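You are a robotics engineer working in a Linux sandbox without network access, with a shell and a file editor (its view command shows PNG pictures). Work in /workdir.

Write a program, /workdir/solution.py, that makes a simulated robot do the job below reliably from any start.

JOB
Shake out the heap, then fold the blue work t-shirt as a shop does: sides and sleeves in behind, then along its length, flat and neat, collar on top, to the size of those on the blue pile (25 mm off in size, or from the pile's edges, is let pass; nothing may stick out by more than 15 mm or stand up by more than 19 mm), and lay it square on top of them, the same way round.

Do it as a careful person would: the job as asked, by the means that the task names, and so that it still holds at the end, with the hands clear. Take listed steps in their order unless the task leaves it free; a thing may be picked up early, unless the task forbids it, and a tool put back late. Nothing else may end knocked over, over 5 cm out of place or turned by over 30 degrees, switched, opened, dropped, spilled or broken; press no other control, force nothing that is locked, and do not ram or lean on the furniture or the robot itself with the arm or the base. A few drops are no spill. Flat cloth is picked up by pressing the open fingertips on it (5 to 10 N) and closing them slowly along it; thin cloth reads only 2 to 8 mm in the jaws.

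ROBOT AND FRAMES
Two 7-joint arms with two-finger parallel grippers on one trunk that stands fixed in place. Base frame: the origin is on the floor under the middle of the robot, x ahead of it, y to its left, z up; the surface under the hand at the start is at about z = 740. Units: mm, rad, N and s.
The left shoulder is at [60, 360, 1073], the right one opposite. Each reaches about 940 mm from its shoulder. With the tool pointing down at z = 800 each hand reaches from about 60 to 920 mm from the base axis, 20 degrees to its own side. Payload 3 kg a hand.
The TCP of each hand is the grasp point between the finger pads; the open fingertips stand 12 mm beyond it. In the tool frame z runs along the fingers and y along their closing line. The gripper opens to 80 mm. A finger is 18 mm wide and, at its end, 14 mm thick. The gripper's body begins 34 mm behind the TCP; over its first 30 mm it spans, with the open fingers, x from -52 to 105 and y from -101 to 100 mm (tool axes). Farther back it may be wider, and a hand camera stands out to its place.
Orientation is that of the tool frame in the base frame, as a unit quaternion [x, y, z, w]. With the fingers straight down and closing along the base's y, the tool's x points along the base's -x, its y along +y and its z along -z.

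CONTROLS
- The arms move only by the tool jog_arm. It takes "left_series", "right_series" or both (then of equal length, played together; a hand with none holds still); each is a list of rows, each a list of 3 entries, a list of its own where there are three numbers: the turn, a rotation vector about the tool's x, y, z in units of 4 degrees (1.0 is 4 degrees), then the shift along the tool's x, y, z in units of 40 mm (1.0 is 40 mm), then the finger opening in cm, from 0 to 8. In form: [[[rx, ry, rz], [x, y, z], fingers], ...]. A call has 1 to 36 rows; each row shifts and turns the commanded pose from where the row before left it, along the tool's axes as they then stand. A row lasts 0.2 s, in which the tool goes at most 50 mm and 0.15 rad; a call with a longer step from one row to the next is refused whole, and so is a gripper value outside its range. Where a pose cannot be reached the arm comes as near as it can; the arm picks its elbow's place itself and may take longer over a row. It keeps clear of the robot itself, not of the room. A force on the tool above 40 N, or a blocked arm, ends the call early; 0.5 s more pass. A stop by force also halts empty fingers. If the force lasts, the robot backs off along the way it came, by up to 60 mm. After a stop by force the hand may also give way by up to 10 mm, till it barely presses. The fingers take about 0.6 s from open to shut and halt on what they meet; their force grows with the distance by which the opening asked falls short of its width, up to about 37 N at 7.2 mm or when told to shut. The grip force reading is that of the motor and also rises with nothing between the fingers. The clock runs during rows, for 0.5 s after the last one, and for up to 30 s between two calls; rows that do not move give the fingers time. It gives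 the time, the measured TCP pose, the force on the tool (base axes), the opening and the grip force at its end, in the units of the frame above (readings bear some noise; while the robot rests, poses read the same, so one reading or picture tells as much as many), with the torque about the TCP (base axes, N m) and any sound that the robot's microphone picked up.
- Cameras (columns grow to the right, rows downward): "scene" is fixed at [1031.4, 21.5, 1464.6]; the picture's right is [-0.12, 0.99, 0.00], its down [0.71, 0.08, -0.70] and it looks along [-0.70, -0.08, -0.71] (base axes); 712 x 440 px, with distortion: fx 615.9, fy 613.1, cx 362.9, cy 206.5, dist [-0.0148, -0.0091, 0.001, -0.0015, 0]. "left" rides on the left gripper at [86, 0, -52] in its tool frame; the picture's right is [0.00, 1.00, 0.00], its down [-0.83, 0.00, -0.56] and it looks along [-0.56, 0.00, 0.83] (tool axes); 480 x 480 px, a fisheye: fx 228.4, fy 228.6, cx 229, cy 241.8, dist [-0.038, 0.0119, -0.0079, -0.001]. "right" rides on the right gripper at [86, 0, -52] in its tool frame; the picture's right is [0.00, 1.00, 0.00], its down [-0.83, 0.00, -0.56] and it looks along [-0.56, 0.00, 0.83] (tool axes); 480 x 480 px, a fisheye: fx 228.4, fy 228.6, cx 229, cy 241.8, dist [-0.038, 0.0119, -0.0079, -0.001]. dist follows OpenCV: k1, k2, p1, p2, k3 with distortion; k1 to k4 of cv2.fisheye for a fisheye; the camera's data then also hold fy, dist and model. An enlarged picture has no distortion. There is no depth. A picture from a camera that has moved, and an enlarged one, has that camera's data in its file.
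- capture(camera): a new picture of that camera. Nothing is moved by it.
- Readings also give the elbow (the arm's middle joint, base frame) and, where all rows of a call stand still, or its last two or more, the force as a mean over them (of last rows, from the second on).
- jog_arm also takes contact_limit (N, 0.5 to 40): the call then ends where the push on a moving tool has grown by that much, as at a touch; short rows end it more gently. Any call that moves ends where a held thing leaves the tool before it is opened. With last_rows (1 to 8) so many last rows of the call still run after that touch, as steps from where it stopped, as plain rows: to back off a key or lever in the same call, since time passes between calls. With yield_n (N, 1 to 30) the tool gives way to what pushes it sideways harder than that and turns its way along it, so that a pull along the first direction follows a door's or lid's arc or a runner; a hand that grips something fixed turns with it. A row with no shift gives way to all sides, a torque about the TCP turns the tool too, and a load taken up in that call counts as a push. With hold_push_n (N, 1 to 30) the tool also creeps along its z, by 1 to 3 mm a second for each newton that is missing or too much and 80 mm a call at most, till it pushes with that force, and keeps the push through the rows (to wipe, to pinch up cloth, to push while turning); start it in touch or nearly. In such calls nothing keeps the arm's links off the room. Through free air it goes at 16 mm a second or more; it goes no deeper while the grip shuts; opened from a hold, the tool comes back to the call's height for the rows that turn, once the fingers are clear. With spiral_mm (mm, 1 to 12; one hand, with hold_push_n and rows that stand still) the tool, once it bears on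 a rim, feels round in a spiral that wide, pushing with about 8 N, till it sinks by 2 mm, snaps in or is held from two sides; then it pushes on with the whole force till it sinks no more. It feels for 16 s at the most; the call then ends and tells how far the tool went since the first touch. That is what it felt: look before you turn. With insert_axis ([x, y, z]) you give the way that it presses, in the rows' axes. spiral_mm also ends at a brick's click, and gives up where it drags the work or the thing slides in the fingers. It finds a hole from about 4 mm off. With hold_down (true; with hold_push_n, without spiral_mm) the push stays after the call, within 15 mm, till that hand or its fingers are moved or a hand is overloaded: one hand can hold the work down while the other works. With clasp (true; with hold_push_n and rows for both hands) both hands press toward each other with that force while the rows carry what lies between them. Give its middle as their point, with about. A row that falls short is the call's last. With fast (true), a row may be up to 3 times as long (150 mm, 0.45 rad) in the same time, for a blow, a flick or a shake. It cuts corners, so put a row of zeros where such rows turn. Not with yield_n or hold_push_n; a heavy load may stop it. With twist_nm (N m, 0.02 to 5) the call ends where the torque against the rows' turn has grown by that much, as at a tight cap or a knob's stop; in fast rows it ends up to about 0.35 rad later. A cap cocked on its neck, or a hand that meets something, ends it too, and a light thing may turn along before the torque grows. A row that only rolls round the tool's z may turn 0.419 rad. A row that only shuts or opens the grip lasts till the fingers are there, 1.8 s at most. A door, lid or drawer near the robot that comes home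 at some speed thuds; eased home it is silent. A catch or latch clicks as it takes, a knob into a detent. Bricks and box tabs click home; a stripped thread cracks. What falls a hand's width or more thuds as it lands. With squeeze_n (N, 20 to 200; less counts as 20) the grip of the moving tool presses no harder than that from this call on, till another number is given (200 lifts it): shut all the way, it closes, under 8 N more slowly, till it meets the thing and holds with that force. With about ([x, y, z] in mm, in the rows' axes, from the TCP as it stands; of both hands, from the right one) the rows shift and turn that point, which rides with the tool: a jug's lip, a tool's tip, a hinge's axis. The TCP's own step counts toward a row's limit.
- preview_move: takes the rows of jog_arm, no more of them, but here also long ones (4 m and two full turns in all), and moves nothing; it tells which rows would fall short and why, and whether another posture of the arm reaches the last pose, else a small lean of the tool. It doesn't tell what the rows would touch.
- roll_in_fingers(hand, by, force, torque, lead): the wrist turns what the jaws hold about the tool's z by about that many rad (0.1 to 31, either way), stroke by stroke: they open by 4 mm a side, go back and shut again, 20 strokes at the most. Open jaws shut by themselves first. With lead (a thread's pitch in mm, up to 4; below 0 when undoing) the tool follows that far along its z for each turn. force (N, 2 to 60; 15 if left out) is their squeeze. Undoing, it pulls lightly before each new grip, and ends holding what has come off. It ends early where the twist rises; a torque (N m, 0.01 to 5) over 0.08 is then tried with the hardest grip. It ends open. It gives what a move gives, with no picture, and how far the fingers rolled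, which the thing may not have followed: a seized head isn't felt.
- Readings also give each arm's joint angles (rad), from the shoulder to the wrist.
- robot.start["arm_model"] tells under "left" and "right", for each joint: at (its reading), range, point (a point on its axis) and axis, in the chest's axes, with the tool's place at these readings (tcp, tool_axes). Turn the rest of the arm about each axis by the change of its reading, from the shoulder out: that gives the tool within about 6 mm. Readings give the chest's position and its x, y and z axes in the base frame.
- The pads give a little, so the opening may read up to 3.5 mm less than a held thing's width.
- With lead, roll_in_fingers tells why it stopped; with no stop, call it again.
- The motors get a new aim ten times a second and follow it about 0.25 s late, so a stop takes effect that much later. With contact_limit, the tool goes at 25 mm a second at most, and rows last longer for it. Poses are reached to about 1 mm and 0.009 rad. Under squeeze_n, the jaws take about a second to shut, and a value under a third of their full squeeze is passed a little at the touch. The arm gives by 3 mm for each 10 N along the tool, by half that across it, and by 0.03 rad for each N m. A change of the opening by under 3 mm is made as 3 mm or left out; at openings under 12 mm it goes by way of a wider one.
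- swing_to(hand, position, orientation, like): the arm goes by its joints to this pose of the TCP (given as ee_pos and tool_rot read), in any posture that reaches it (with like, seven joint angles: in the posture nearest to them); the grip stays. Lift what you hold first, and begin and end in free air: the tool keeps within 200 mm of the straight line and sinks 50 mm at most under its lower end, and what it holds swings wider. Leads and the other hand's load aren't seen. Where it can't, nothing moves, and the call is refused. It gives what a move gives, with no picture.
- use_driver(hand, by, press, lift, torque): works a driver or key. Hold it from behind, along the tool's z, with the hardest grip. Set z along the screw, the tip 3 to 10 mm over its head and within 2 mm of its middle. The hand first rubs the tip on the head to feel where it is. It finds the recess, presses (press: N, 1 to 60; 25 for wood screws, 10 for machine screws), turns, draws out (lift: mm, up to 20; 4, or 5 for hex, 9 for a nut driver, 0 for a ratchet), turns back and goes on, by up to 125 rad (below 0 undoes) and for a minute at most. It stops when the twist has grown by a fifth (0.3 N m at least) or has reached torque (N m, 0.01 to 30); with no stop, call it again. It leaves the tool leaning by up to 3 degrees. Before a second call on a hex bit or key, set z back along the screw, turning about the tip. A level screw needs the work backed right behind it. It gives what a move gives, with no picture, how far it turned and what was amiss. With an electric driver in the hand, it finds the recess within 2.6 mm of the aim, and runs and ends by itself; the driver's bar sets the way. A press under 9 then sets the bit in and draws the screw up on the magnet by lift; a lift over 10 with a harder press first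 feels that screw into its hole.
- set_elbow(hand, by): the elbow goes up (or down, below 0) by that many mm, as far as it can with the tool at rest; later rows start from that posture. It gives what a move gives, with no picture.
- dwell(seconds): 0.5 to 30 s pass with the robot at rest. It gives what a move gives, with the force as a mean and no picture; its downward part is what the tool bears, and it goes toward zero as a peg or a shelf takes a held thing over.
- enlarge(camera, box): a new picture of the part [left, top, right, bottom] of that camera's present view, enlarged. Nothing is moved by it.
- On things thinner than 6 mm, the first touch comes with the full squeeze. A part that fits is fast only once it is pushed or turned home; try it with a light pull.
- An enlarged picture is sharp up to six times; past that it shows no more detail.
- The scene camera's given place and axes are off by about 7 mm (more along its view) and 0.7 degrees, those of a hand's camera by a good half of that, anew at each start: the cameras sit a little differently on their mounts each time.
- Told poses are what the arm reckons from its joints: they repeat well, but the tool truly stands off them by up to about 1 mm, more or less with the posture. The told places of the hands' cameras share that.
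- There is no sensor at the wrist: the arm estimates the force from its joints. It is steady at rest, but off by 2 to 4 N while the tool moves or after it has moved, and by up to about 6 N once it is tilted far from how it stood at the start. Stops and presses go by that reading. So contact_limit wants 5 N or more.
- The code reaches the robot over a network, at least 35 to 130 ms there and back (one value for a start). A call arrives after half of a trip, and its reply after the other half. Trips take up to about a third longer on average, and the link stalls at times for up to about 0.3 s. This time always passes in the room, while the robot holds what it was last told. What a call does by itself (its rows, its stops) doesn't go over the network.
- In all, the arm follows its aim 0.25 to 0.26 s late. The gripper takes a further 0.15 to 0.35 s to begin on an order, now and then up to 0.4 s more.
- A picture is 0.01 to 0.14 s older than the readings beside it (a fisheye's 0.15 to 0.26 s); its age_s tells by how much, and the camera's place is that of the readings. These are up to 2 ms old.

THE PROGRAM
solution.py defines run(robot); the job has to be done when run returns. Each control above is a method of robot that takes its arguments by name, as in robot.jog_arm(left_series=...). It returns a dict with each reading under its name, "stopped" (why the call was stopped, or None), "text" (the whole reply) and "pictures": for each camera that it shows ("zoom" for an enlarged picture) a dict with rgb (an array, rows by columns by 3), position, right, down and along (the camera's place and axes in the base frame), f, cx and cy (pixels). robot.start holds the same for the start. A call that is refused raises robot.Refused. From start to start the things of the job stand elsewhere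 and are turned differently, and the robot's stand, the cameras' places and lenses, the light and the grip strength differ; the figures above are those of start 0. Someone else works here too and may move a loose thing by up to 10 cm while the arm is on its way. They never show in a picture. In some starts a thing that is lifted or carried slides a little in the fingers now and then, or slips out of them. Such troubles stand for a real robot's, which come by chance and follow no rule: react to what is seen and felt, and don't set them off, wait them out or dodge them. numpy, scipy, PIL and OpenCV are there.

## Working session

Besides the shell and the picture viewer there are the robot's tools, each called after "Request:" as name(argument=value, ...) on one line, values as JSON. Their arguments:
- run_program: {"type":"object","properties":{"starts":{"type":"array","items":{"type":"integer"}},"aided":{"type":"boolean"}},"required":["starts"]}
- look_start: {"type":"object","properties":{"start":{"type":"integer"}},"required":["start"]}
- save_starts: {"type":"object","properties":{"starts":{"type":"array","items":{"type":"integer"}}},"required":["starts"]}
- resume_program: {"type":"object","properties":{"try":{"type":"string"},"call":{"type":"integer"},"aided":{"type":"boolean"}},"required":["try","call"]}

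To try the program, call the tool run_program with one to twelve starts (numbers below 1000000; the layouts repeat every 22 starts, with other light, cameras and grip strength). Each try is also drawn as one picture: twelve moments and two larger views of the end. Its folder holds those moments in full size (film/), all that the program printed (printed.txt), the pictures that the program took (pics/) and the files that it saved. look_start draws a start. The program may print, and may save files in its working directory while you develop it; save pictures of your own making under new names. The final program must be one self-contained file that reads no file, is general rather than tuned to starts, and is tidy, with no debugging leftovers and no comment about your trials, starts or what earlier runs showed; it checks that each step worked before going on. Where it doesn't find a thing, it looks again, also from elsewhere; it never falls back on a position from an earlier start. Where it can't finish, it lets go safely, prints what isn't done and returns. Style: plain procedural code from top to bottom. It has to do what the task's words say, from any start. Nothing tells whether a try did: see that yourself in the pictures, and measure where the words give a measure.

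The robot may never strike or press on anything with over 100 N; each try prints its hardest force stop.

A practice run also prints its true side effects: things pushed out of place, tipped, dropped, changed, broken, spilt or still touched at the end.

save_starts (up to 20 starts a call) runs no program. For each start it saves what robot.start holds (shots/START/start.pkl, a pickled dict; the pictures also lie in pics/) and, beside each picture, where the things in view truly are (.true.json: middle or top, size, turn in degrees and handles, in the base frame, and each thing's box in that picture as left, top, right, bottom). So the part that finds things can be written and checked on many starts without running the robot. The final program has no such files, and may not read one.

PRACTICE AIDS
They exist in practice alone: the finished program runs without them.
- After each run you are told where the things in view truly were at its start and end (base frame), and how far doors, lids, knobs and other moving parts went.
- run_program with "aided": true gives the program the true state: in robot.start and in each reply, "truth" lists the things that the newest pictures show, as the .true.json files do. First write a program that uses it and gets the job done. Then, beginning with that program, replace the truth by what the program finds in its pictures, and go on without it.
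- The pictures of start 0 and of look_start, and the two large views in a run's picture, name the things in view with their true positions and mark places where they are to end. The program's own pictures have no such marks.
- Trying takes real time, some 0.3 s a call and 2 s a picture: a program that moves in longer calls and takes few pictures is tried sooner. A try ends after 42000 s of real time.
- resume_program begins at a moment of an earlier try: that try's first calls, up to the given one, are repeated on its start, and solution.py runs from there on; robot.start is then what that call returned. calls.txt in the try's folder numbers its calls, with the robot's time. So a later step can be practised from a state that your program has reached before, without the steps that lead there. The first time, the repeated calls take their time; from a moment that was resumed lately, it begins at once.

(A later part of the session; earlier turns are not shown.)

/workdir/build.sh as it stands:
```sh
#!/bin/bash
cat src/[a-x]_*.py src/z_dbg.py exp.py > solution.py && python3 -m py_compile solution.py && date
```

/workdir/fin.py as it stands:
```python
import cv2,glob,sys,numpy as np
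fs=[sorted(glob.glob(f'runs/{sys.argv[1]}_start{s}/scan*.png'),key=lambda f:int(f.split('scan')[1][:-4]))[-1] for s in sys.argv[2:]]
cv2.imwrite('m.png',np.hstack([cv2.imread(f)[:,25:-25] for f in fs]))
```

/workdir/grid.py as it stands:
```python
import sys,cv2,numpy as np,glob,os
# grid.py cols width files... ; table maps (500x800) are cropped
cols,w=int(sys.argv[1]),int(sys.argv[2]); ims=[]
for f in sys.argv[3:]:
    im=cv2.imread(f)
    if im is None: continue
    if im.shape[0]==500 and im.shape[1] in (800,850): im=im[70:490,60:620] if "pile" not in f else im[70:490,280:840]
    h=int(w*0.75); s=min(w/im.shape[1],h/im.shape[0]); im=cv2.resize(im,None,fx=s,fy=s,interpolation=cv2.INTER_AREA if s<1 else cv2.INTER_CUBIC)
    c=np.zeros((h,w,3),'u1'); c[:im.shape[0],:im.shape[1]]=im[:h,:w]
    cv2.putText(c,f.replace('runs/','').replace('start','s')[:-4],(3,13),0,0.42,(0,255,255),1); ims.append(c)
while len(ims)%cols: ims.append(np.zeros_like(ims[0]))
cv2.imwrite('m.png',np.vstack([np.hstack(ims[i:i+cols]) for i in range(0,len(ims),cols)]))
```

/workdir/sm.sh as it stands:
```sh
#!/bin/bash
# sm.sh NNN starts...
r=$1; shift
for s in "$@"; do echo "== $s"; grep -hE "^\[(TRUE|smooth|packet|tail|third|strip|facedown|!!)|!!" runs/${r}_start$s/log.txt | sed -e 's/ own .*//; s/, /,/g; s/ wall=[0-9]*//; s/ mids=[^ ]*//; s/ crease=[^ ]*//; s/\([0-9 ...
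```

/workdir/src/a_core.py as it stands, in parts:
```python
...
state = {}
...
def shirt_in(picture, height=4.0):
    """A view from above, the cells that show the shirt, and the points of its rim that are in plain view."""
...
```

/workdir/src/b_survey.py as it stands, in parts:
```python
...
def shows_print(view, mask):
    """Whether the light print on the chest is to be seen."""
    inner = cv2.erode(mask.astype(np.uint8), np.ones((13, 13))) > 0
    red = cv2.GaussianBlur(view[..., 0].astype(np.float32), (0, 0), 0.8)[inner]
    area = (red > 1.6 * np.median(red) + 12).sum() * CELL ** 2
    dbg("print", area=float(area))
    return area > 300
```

View /workdir/m.png

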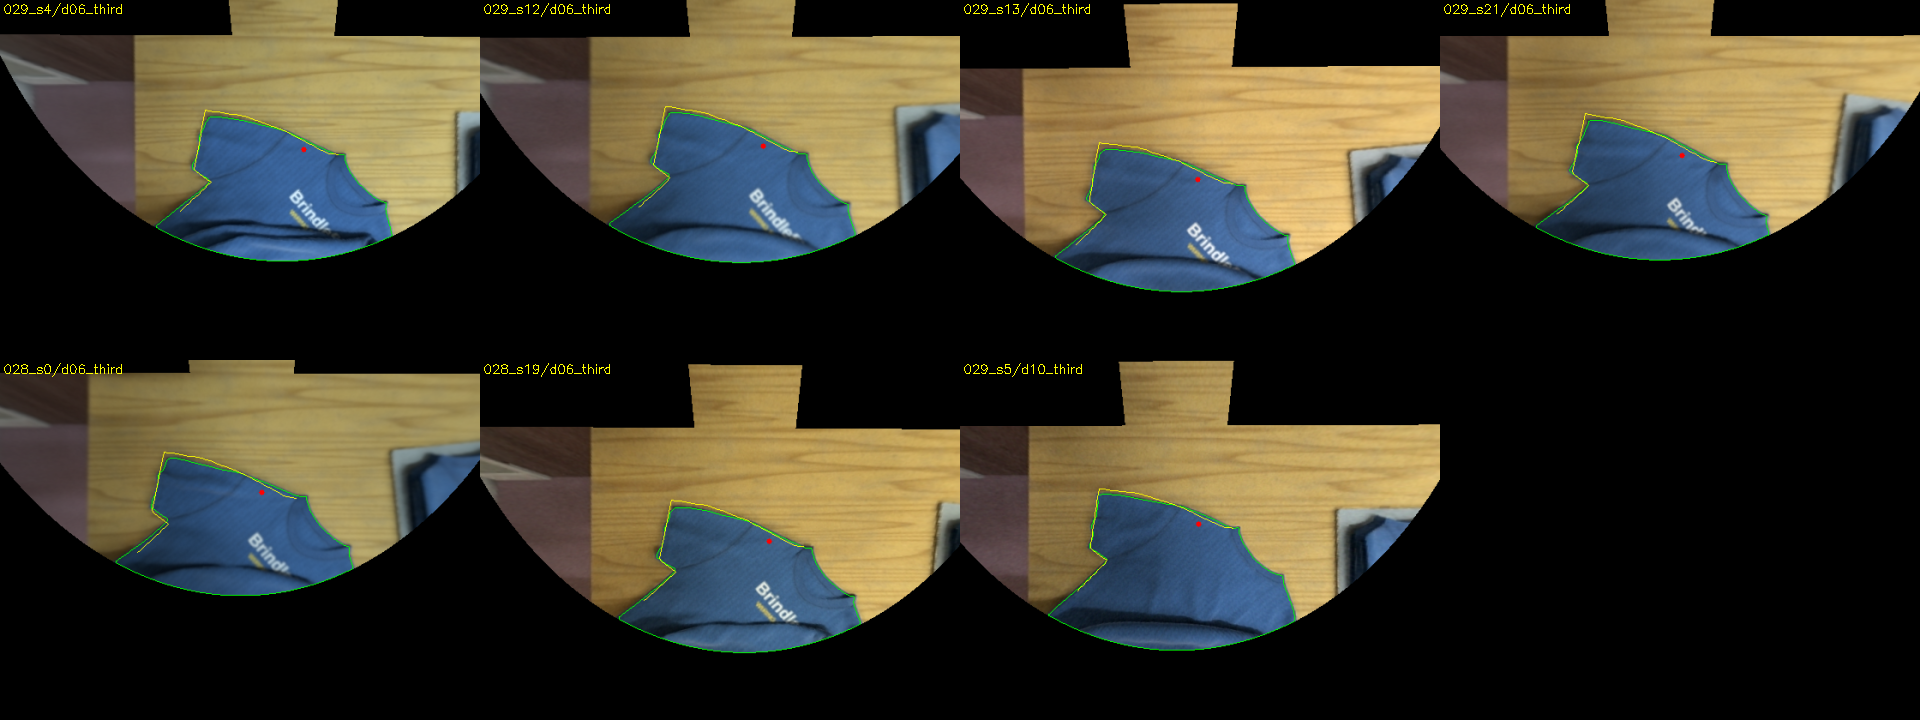

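```bash
cd /workdir && ./build.sh && cat > t13.py <<'E'
import glob,pickle,re,os,numpy as np, solution as S
S.dbg=lambda tag,**k: print(tag,k,end=' '); 
for d in sorted(glob.glob('runs/02[6-9]_*')):
    if not os.path.isdir(d): continue
    for k in sorted(glob.glob(d+'/k*.pkl')):
        P,st,tr=pickle.load(open(k,'rb'))
        if list(P)==['right'] and abs(st['goal']['right'][2]-290)<1 and st['goal']['left'][5]==0:
            S.state.update(st)
            try:
                v,m,r=S.shirt_in(P['right']); print(k,S.shows_print(v,m))
            except Exception as e: print(k,e)
E
python3 t13.py
```

```text
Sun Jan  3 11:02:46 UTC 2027
print {'area': 2908.0} runs/026_start0/k06.pkl True
print {'area': 3468.0} runs/026_start11/k06.pkl True
print {'area': 3688.0} runs/026_start19/k06.pkl True
print {'area': 3144.0} runs/026_start4/k06.pkl True
print {'area': 2872.0} runs/026_start5/k06.pkl True
print {'area': 1064.0} runs/026_start8/k06.pkl True
print {'area': 3556.0} runs/027_start0/k06.pkl True
print {'area': 584.0} runs/027_start15/k12.pkl True
print {'area': 3876.0} runs/027_start19/k06.pkl True
print {'area': 4044.0} runs/027_start20/k06.pkl True
print {'area': 2508.0} runs/027_start4/k06.pkl True
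print {'area': 2456.0} runs/027_start8/k06.pkl True
print {'area': 3412.0} runs/028_start0/k06.pkl True
print {'area': 4400.0} runs/028_start12/k06.pkl True
print {'area': 3920.0} runs/028_start15/k06.pkl True
print {'area': 108.0} runs/028_start15/k11.pkl False
print {'area': 3928.0} runs/028_start16/k06.pkl True
print {'area': 0.0} runs/028_start16/k11.pkl False
print {'area': 3616.0} runs/028_start19/k06.pkl True
print {'area': 3216.0} runs/028_start5/k06.pkl True
print {'area': 0.0} runs/028_start5/k19.pkl False
print {'area': 4372.0} runs/029_start12/k06.pkl True
print {'area': 3724.0} runs/029_start13/k06.pkl True
print {'area': 3536.0} runs/029_start16/k06.pkl True
print {'area': 4.0} runs/029_start16/k09.pkl False
print {'area': 2704.0} runs/029_start21/k06.pkl True
print {'area': 3244.0} runs/029_start4/k06.pkl True
print {'area': 0.0} runs/029_start5/k08.pkl False
```

```bash
cd /workdir && grep -h "^\[print" runs/02[6-9]_*/log.txt | sed -E 's/ wall=[0-9]*//; s/ own.*//' | awk '{printf "%s %s; ", $2,$3}'; python3 grid.py 4 480 runs/026_start8/d*_third.png runs/027_start8/d*_third.png runs/029_start5/d1[12]_*.png runs/029_start{4,12,13,21}/d08*.png
```

```text
t=90.1 area=0.0; t=143.4 area=0.0; t=79.3 area=0.0; t=137.3 area=0.0; t=272.2 short=[14.5,; t=285.3 short=[8.6,; t=300.1 short=[5.3,; t=82.4 area=100.0; t=138.6 area=0.0; t=80.7 area=0.0; t=134.0 area=0.0; t=83.1 area=0.0; t=140.5 area=76.0; t=288.9 short=[14.2,; t=304.1 short=[10.3,; t=319.2 short=[4.9,; t=91.5 area=0.0; t=154.1 area=0.0; t=84.0 area=0.0; t=140.8 area=0.0; t=84.7 area=32.0; t=140.0 area=0.0; t=79.4 area=0.0; t=140.4 area=0.0; t=81.1 area=0.0; t=133.1 area=0.0; t=88.8 area=0.0; t=148.0 area=12.0; t=78.9 area=0.0; t=138.6 area=0.0; t=89.6 area=0.0; t=146.6 area=0.0; t=84.2 area=0.0; t=140.8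 area=0.0; t=87.0 area=0.0; t=146.1 area=0.0; t=81.9 area=0.0; t=137.7 area=0.0; t=78.4 area=0.0; t=134.8 area=0.0; t=87.0 area=0.0; t=143.1 area=0.0; 
```

View /workdir/m.png

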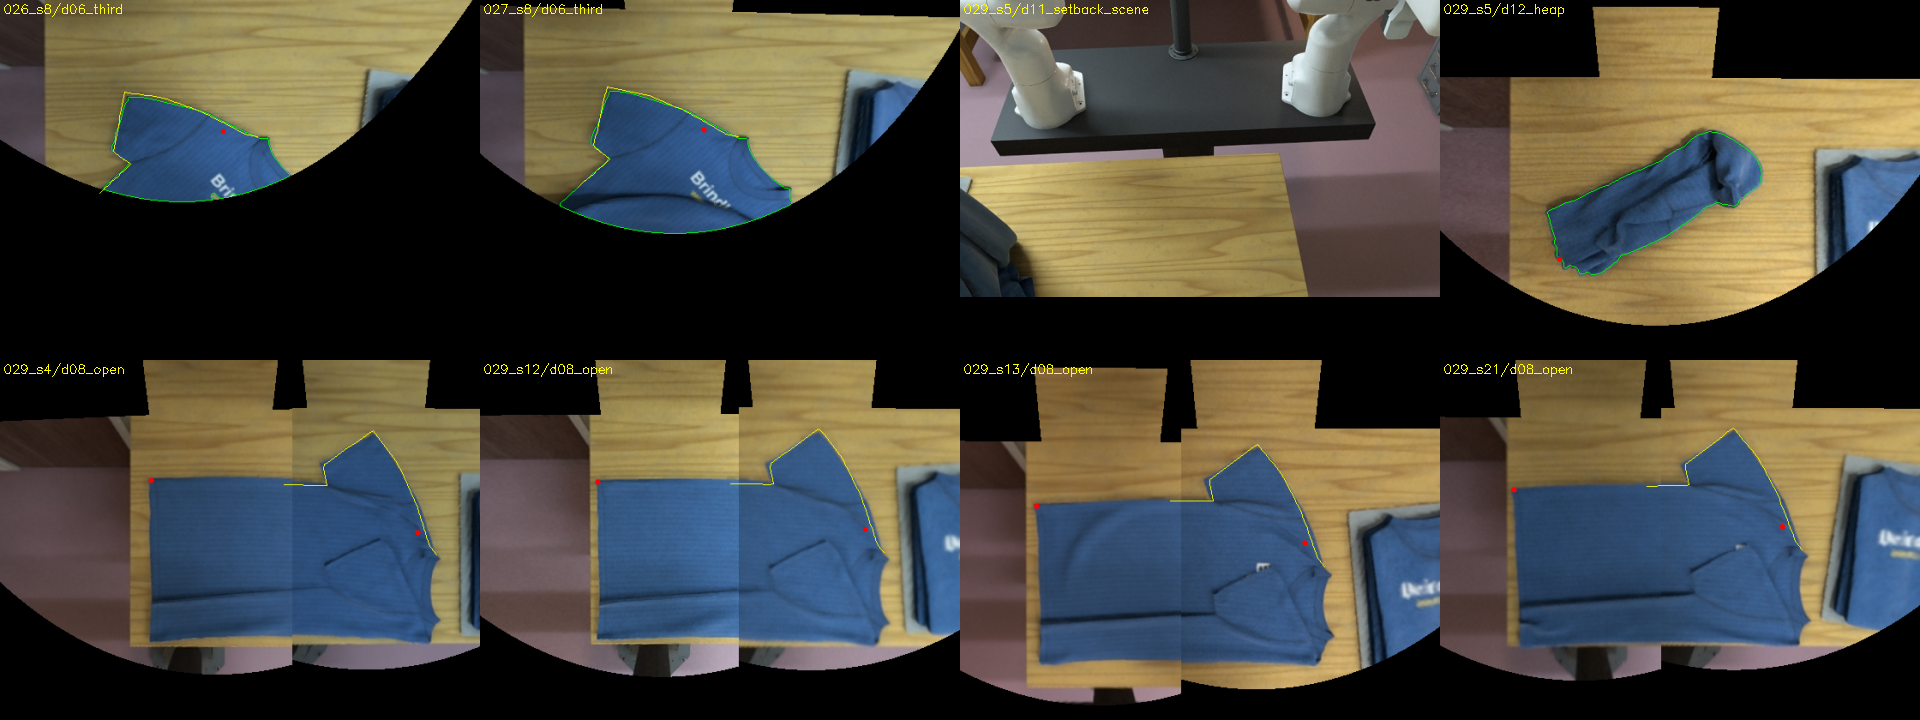

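Request:
run_program(starts=[1,2,3,6,7,9], aided=true)

```text
start 1: the program ran to its end; ended at 455 s after 232 calls; force stops 0; side effects: none; picture: runs/030_start1/film.png
truly, at the start (base frame, mm): blue work t-shirt middle [536.0, 62.0, 784.0], its own corners (two of the hem, then the upper outer ends) [[516.0, 155.0, 744.0], [557.0, 54.0, 742.0], [398.0, 125.0, 752.0], [588.0, 139.0, 741.0]], the middle of its top edge [519.0, -52.0, 744.0], 12% lying open
truly, at the end (base frame, mm): blue work t-shirt middle [438.0, -740.0, 801.0], its own corners (two of the hem, then the upper outer ends) [[602.0, -705.0, 789.0], [285.0, -659.0, 775.0], [428.0, -859.0, 788.0], [465.0, -784.0, 788.0]], the middle of its top edge [637.0, -753.0, 789.0], 29% lying open; folded blue t-shirt middle [482.0, -778.0, 777.0], turned -83.0 degrees; folded blue t-shirt middle [496.0, -765.0, 757.0], turned -86.0 degrees; shirt board middle [488.0, -773.0, 744.0], turned -84.0 degrees
Setback: the shirt does not lie flat on the pile
Not done: the shirt does not lie neatly folded on the pile; the shirt does not lie flat on the pile

start 2: the program ran to its end; ended at 400 s after 190 calls; force stops 0; side effects: none; picture: runs/030_start2/film.png
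truly, at the start (base frame, mm): blue work t-shirt middle [613.0, 98.0, 784.0], its own corners (two of the hem, then the upper outer ends) [[568.0, 182.0, 744.0], [635.0, 96.0, 742.0], [463.0, 120.0, 752.0], [641.0, 185.0, 741.0]], the middle of its top edge [629.0, -17.0, 744.0], 12% lying open
truly, at the end (base frame, mm): blue work t-shirt middle [554.0, -741.0, 798.0], its own corners (two of the hem, then the upper outer ends) [[710.0, -686.0, 793.0], [703.0, -832.0, 795.0], [567.0, -707.0, 792.0], [570.0, -767.0, 797.0]], the middle of its top edge [726.0, -757.0, 796.0], 28% lying open; folded blue t-shirt middle [565.0, -744.0, 777.0], turned -90.0 degrees; folded blue t-shirt middle [582.0, -740.0, 757.0], turned -93.0 degrees; shirt board middle [572.0, -740.0, 744.0], turned -91.0 degrees

start 3: the program ran to its end; ended at 395 s after 199 calls; force stops 0; side effects: none; picture: runs/030_start3/film.png
truly, at the start (base frame, mm): blue work t-shirt middle [585.0, 31.0, 784.0], its own corners (two of the hem, then the upper outer ends) [[567.0, 124.0, 744.0], [605.0, 22.0, 742.0], [449.0, 98.0, 752.0], [638.0, 105.0, 741.0]], the middle of its top edge [564.0, -83.0, 744.0], 12% lying open
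truly, at the end (base frame, mm): blue work t-shirt middle [502.0, -721.0, 797.0], its own corners (two of the hem, then the upper outer ends) [[661.0, -669.0, 794.0], [651.0, -797.0, 800.0], [534.0, -671.0, 795.0], [529.0, -778.0, 797.0]], the middle of its top edge [673.0, -722.0, 796.0], 29% lying open; folded blue t-shirt middle [515.0, -726.0, 777.0], turned -92.0 degrees; folded blue t-shirt middle [532.0, -725.0, 757.0], turned -94.0 degrees; shirt board middle [521.0, -723.0, 744.0], turned -93.0 degrees

start 6: the program ran to its end; ended at 365 s after 199 calls; force stops 0; side effects: none; picture: runs/030_start6/film.png
truly, at the start (base frame, mm): blue work t-shirt middle [607.0, -18.0, 784.0], its own corners (two of the hem, then the upper outer ends) [[615.0, 77.0, 744.0], [624.0, -32.0, 742.0], [494.0, 84.0, 752.0], [678.0, 39.0, 741.0]], the middle of its top edge [556.0, -122.0, 744.0], 12% lying open
truly, at the end (base frame, mm): blue work t-shirt middle [539.0, -791.0, 798.0], its own corners (two of the hem, then the upper outer ends) [[707.0, -739.0, 791.0], [681.0, -878.0, 797.0], [555.0, -764.0, 792.0], [569.0, -840.0, 798.0]], the middle of its top edge [711.0, -792.0, 794.0], 28% lying open; folded blue t-shirt middle [547.0, -791.0, 777.0], turned -89.0 degrees; folded blue t-shirt middle [564.0, -786.0, 757.0], turned -91.0 degrees; shirt board middle [553.0, -787.0, 744.0], turned -90.0 degrees

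start 7: the program ran to its end; ended at 374 s after 183 calls; force stops 0; side effects: none; picture: runs/030_start7/film.png
truly, at the start (base frame, mm): blue work t-shirt middle [611.0, 59.0, 784.0], its own corners (two of the hem, then the upper outer ends) [[607.0, 154.0, 744.0], [630.0, 47.0, 742.0], [486.0, 144.0, 752.0], [674.0, 124.0, 741.0]], the middle of its top edge [574.0, -51.0, 744.0], 12% lying open
truly, at the end (base frame, mm): blue work t-shirt middle [571.0, -702.0, 798.0], its own corners (two of the hem, then the upper outer ends) [[721.0, -670.0, 795.0], [699.0, -764.0, 800.0], [604.0, -656.0, 796.0], [581.0, -752.0, 809.0]], the middle of its top edge [743.0, -692.0, 789.0], 27% lying open; folded blue t-shirt middle [585.0, -696.0, 777.0], turned -89.0 degrees; folded blue t-shirt middle [603.0, -691.0, 757.0], turned -92.0 degrees; shirt board middle [592.0, -692.0, 744.0], turned -90.0 degrees

start 9: the program ran to its end; ended at 350 s after 187 calls; force stops 0; side effects: none; picture: runs/030_start9/film.png
truly, at the start (base frame, mm): blue work t-shirt middle [555.0, 3.0, 784.0], its own corners (two of the hem, then the upper outer ends) [[566.0, 97.0, 744.0], [571.0, -12.0, 742.0], [445.0, 108.0, 752.0], [628.0, 57.0, 741.0]], the middle of its top edge [501.0, -100.0, 744.0], 12% lying open
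truly, at the end (base frame, mm): blue work t-shirt middle [539.0, -737.0, 798.0], its own corners (two of the hem, then the upper outer ends) [[704.0, -681.0, 796.0], [689.0, -781.0, 798.0], [564.0, -686.0, 794.0], [564.0, -783.0, 800.0]], the middle of its top edge [708.0, -736.0, 798.0], 28% lying open; folded blue t-shirt middle [558.0, -740.0, 777.0], turned -86.0 degrees; folded blue t-shirt middle [573.0, -731.0, 757.0], turned -89.0 degrees; shirt board middle [564.0, -736.0, 744.0], turned -87.0 degrees
```

```bash
cd /workdir && ./sm.sh 030 1 2 3 6 7 9; python3 fin.py 030 1 2 3 6 7 9
```

```text
== 1
[tail] t=36.8 end=[624,-61] out=[0,1]
[third] t=62.3 fit=[58,127,-46] miss=5.9
[facedown] t=148.6 fit=[455,114,-91] miss=6.2 hemwidth=377.8 armpit=364.3 up=-89.6
[strip] t=170.3 widths=[260,270,272,272,272,272,276,282] length=681.3 up=-90.2
[packet] t=239.9 size=[362,273] widths=[276,270,270,270,272,274,278,278] up=-91.8
[smooth] t=284.5 base=43.0 top=58.0 median=26.0 shorts=[26,-6] shift=[-5,32] box=[-182,-156,166,176]
[TRUE] t=284.5 top=59.0 centre=[-42,39] corners=[[-131,-126],[104,-132],[152,130],[-159,175]] hem/cuffs=[[130,59],[-185,136],[-63,-75],[-18,-3]] neck=[153,12]
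[smooth] t=311.3 base=43.0 top=58.0 median=24.0 shorts=[26,-8] shift=[-3,34] box=[-182,-158,166,180]
[TRUE] t=311.3 top=58.0 centre=[-41,40] corners=[[-131,-126],[105,-135],[153,131],[-156,176]] hem/cuffs=[[129,59],[-184,135],[-63,-75],[-18,-3]] neck=[155,10]
[smooth] t=347.3 base=43.0 top=52.0 median=22.0 shorts=[26,-10] shift=[-2,36] box=[-180,-158,170,184]
[TRUE] t=347.3 top=53.0 centre=[-40,42] corners=[[-131,-126],[105,-135],[154,131],[-152,182]] hem/cuffs=[[128,59],[-182,139],[-63,-75],[-18,-3]] neck=[156,9]
[smooth] t=397.6 base=43.0 top=46.0 median=20.0 shorts=[23,-16] shift=[3,37] box=[-178,-160,178,186]
[TRUE] t=397.6 top=45.0 centre=[-39,43] corners=[[-151,-101],[94,-143],[158,133],[-151,184]] hem/cuffs=[[127,59],[-181,142],[-63,-74],[-17,-3]] neck=[157,8]
[smooth] t=419.7 base=43.0 top=46.0 median=18.0 shorts=[22,-16] shift=[3,37] box=[-178,-162,182,186]
[TRUE] t=419.7 top=45.0 centre=[-39,43] corners=[[-151,-101],[94,-143],[158,133],[-150,184]] hem/cuffs=[[127,58],[-181,142],[-63,-74],[-17,-3]] neck=[157,8]
[!! setback the shirt does not lie flat on the pile setback] t=419.7
[TRUE] t=450.9 top=45.0 centre=[-39,43] corners=[[-151,-100],[92,-145],[159,132],[-149,184]] hem/cuffs=[[128,58],[-181,142],[-63,-74],[-18,-4]] neck=[157,6]
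== 2
[tail] t=35.5 end=[589,-5] out=[0,1]
[third] t=56.7 fit=[140,166,-46] miss=4.0
[facedown] t=145.3 fit=[476,143,-87] miss=5.5 hemwidth=371.4 armpit=373.8 up=-90.4
[strip] t=166.3 widths=[280,282,282,284,284,282,282,284] length=680.9 up=-90.9
[packet] t=239.2 size=[355,285] widths=[286,286,284,284,284,284,286,289] up=-89.5
   jog t=248.0 rows=0 | l [398,-99,759] err=[0,5,-7] 0.8deg F=[-1,2,5] w=16.4 | r [614,-100,762] err=[-3,1,-4] 0.4deg F=[0,-1,7] w=16.0 !! stopped in row 6 (right hand): the held thing left the tool; the commanded pose is now the 
[smooth] t=282.0 base=51.0 top=34.0 median=22.0 shorts=[17,14] shift=[-15,17] box=[-176,-142,164,158]
[TRUE] t=282.0 top=38.0 centre=[-20,3] corners=[[-164,153],[-166,-138],[153,-137],[151,139]] hem/cuffs=[[145,58],[134,-89],[-3,37],[-9,-22]] neck=[143,-6]
[smooth] t=335.0 base=51.0 top=38.0 median=20.0 shorts=[5,-15] shift=[6,15] box=[-168,-142,176,160]
[TRUE] t=335.0 top=45.0 centre=[-12,4] corners=[[-153,146],[-160,-135],[154,-138],[151,141]] hem/cuffs=[[145,58],[137,-89],[-1,38],[3,-23]] neck=[159,-12]
[smooth] t=375.4 base=51.0 top=30.0 median=18.0 shorts=[3,-18] shift=[8,11] box=[-170,-144,180,156]
[TRUE] t=375.4 top=38.0 centre=[-12,2] corners=[[-153,146],[-164,-134],[155,-139],[151,141]] hem/cuffs=[[145,58],[137,-89],[1,36],[4,-23]] neck=[161,-14]
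[TRUE] t=396.0 top=38.0 centre=[-11,3] corners=[[-164,-134],[155,-137],[151,143],[-153,146]] hem/cuffs=[[145,58],[138,-88],[2,37],[5,-23]] neck=[161,-13]
== 3
[tail] t=35.4 end=[546,-21] out=[-0,1]
[third] t=51.7 fit=[92,175,-47] miss=6.7
[facedown] t=143.4 fit=[431,154,-89] miss=4.8 hemwidth=369.6 armpit=367.0 up=-91.9
[strip] t=160.0 widths=[286,286,282,276,276,270,272,270] length=683.0 up=-91.7
[packet] t=234.7 size=[358,295] widths=[302,303,299,296,295,293,288,286] up=-87.6
[smooth] t=276.2 base=49.0 top=38.0 median=22.0 shorts=[6,1] shift=[-3,24] box=[-170,-140,170,152]
[TRUE] t=276.2 top=49.0 centre=[-14,4] corners=[[-168,150],[-159,-127],[153,-130],[152,140]] hem/cuffs=[[145,61],[138,-65],[17,55],[15,-51]] neck=[153,5]
[smooth] t=315.4 base=49.0 top=50.0 median=20.0 shorts=[-1,-6] shift=[4,23] box=[-168,-142,166,152]
[TRUE] t=315.4 top=34.0 centre=[-13,5] corners=[[-165,151],[-154,-135],[152,-133],[152,141]] hem/cuffs=[[144,61],[138,-66],[18,55],[15,-51]] neck=[157,9]
[smooth] t=360.2 base=49.0 top=52.0 median=18.0 shorts=[-2,-4] shift=[3,21] box=[-170,-142,170,152]
[TRUE] t=360.2 top=32.0 centre=[-13,5] corners=[[-166,151],[-154,-136],[153,-133],[152,141]] hem/cuffs=[[144,61],[138,-67],[18,55],[16,-52]] neck=[158,9]
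[smooth] t=371.6 base=49.0 top=30.0 median=18.0 shorts=[-2,-4] shift=[3,21] box=[-170,-142,172,152]
[TRUE] t=371.6 top=32.0 centre=[-13,5] corners=[[-166,151],[-154,-136],[153,-133],[152,141]] hem/cuffs=[[144,61],[138,-67],[18,55],[16,-52]] neck=[158,9]
[TRUE] t=391.9 top=32.0 centre=[-13,5] corners=[[-153,-136],[153,-131],[151,142],[-166,150]] hem/cuffs=[[144,62],[138,-66],[17,56],[16,-51]] neck=[158,10]
== 6
[tail] t=33.1 end=[661,-83] out=[0,1]
[third] t=51.8 fit=[138,111,-46] miss=3.8
[facedown] t=136.6 fit=[489,99,-89] miss=4.8 hemwidth=366.2 armpit=366.5 up=-90.8
[strip] t=155.8 widths=[272,278,280,278,280,278,280,284] length=680.6 up=-91.1
[packet] t=224.3 size=[348,276] widths=[277,273,276,276,274,278,282,282] up=-92.2
[smooth] t=259.6 base=49.0 top=34.0 median=22.0 shorts=[3,-14] shift=[7,24] box=[-168,-140,182,154]
[TRUE] t=259.6 top=38.0 centre=[-7,0] corners=[[-154,154],[-170,-118],[144,-142],[151,136]] hem/cuffs=[[162,47],[132,-91],[10,27],[20,-47]] neck=[162,-6]
[smooth] t=280.0 base=49.0 top=34.0 median=18.0 shorts=[3,-12] shift=[5,25] box=[-168,-140,186,156]
[TRUE] t=280.0 top=38.0 centre=[-7,0] corners=[[-150,155],[-170,-117],[144,-142],[164,125]] hem/cuffs=[[162,47],[132,-91],[10,27],[20,-48]] neck=[162,-6]
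[smooth] t=299.9 base=49.0 top=34.0 median=18.0 shorts=[3,-12] shift=[6,24] box=[-168,-142,186,156]
[TRUE] t=299.9 top=38.0 centre=[-7,0] corners=[[-150,155],[-170,-117],[144,-142],[165,127]] hem/cuffs=[[162,47],[132,-91],[10,27],[20,-48]] neck=[162,-6]
[smooth] t=339.2 base=49.0 top=28.0 median=18.0 shorts=[3,-13] shift=[7,24] box=[-168,-142,180,156]
[TRUE] t=339.2 top=33.0 centre=[-7,1] corners=[[-149,155],[-170,-118],[144,-144],[165,129]] hem/cuffs=[[162,48],[133,-90],[10,27],[21,-48]] neck=[165,-5]
[TRUE] t=360.8 top=33.0 centre=[-8,0] corners=[[-169,-120],[145,-144],[163,129],[-151,154]] hem/cuffs=[[161,49],[132,-89],[8,27],[21,-49]] neck=[164,-4]
== 7
[tail] t=36.6 end=[557,20] out=[0,1]
[third] t=54.8 fit=[130,218,-46] miss=4.2
[facedown] t=140.3 fit=[481,197,-91] miss=3.7 hemwidth=352.0 armpit=356.8 up=-90.9
[strip] t=162.3 widths=[262,266,266,266,266,262,264,264] length=677.1 up=-91.0
[packet] t=229.9 size=[352,264] widths=[274,264,264,262,264,264,264,266] up=-89.3
[smooth] t=267.8 base=37.0 top=36.0 median=26.0 shorts=[4,5] shift=[-5,17] box=[-170,-152,168,134]
[TRUE] t=267.8 top=45.0 centre=[-15,-6] corners=[[-177,129],[-147,-152],[150,-125],[146,130]] hem/cuffs=[[138,29],[117,-66],[19,39],[-5,-56]] neck=[152,2]
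[smooth] t=309.0 base=37.0 top=30.0 median=20.0 shorts=[0,3] shift=[-2,14] box=[-174,-150,164,134]
[TRUE] t=309.0 top=41.0 centre=[-15,-6] corners=[[-178,128],[-146,-151],[149,-126],[147,131]] hem/cuffs=[[136,25],[116,-68],[19,40],[-5,-55]] neck=[156,2]
[smooth] t=351.3 base=37.0 top=28.0 median=20.0 shorts=[-5,1] shift=[1,12] box=[-174,-150,166,134]
[TRUE] t=351.3 top=33.0 centre=[-15,-6] corners=[[-176,129],[-146,-152],[152,-125],[145,133]] hem/cuffs=[[136,25],[113,-69],[19,40],[-4,-55]] neck=[157,2]
[TRUE] t=369.6 top=33.0 centre=[-14,-6] corners=[[-176,129],[-147,-151],[151,-127],[145,131]] hem/cuffs=[[136,24],[113,-70],[20,40],[-5,-56]] neck=[158,1]
== 9
[tail] t=35.7 end=[545,-25] out=[-0,1]
[third] t=56.8 fit=[128,175,-45] miss=5.5
[facedown] t=144.1 fit=[497,151,-89] miss=4.1 hemwidth=376.8 armpit=374.5 up=-89.9
[strip] t=159.8 widths=[270,268,270,272,270,274,278,278] length=684.7 up=-90.6
   jog t=166.7 rows=0 | r [390,155,757] err=[3,0,-3] 0.4deg F=[-1,-1,3] w=11.2 | l [615,146,756] err=[0,0,-5] 0.5deg F=[-2,0,4] w=11.4 !! stopped in row 6 (right hand): the held thing left the tool; the commanded pose is now the m
[packet] t=227.1 size=[359,280] widths=[284,280,282,282,280,278,278,276] up=-88.9
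   jog t=235.8 rows=0 | l [388,-94,760] err=[0,3,-6] 0.7deg F=[-2,1,4] w=15.3 | r [605,-100,759] err=[-1,2,-7] 0.4deg F=[-1,0,4] w=16.7 !! stopped in row 6 (right hand): the held thing left the tool; the commanded pose is now the 
[smooth] t=265.3 base=47.0 top=36.0 median=20.0 shorts=[15,4] shift=[-9,13] box=[-176,-134,174,162]
[TRUE] t=265.3 top=39.0 centre=[-18,6] corners=[[-158,158],[-176,-125],[135,-128],[155,133]] hem/cuffs=[[149,51],[130,-46],[9,52],[3,-41]] neck=[145,-4]
[smooth] t=290.9 base=47.0 top=34.0 median=18.0 shorts=[12,3] shift=[-7,14] box=[-176,-136,176,162]
[TRUE] t=290.9 top=39.0 centre=[-18,5] corners=[[-157,158],[-176,-125],[137,-132],[155,133]] hem/cuffs=[[149,51],[130,-46],[10,53],[3,-41]] neck=[145,-4]
[smooth] t=325.6 base=47.0 top=28.0 median=18.0 shorts=[9,-2] shift=[-3,10] box=[-176,-136,176,162]
[TRUE] t=325.6 top=35.0 centre=[-17,5] corners=[[-158,159],[-176,-125],[133,-135],[155,135]] hem/cuffs=[[151,50],[128,-50],[10,54],[4,-43]] neck=[151,-6]
[TRUE] t=346.5 top=35.0 centre=[-19,4] corners=[[-159,159],[-177,-126],[133,-136],[155,136]] hem/cuffs=[[150,49],[128,-50],[10,53],[3,-43]] neck=[150,-6]
```

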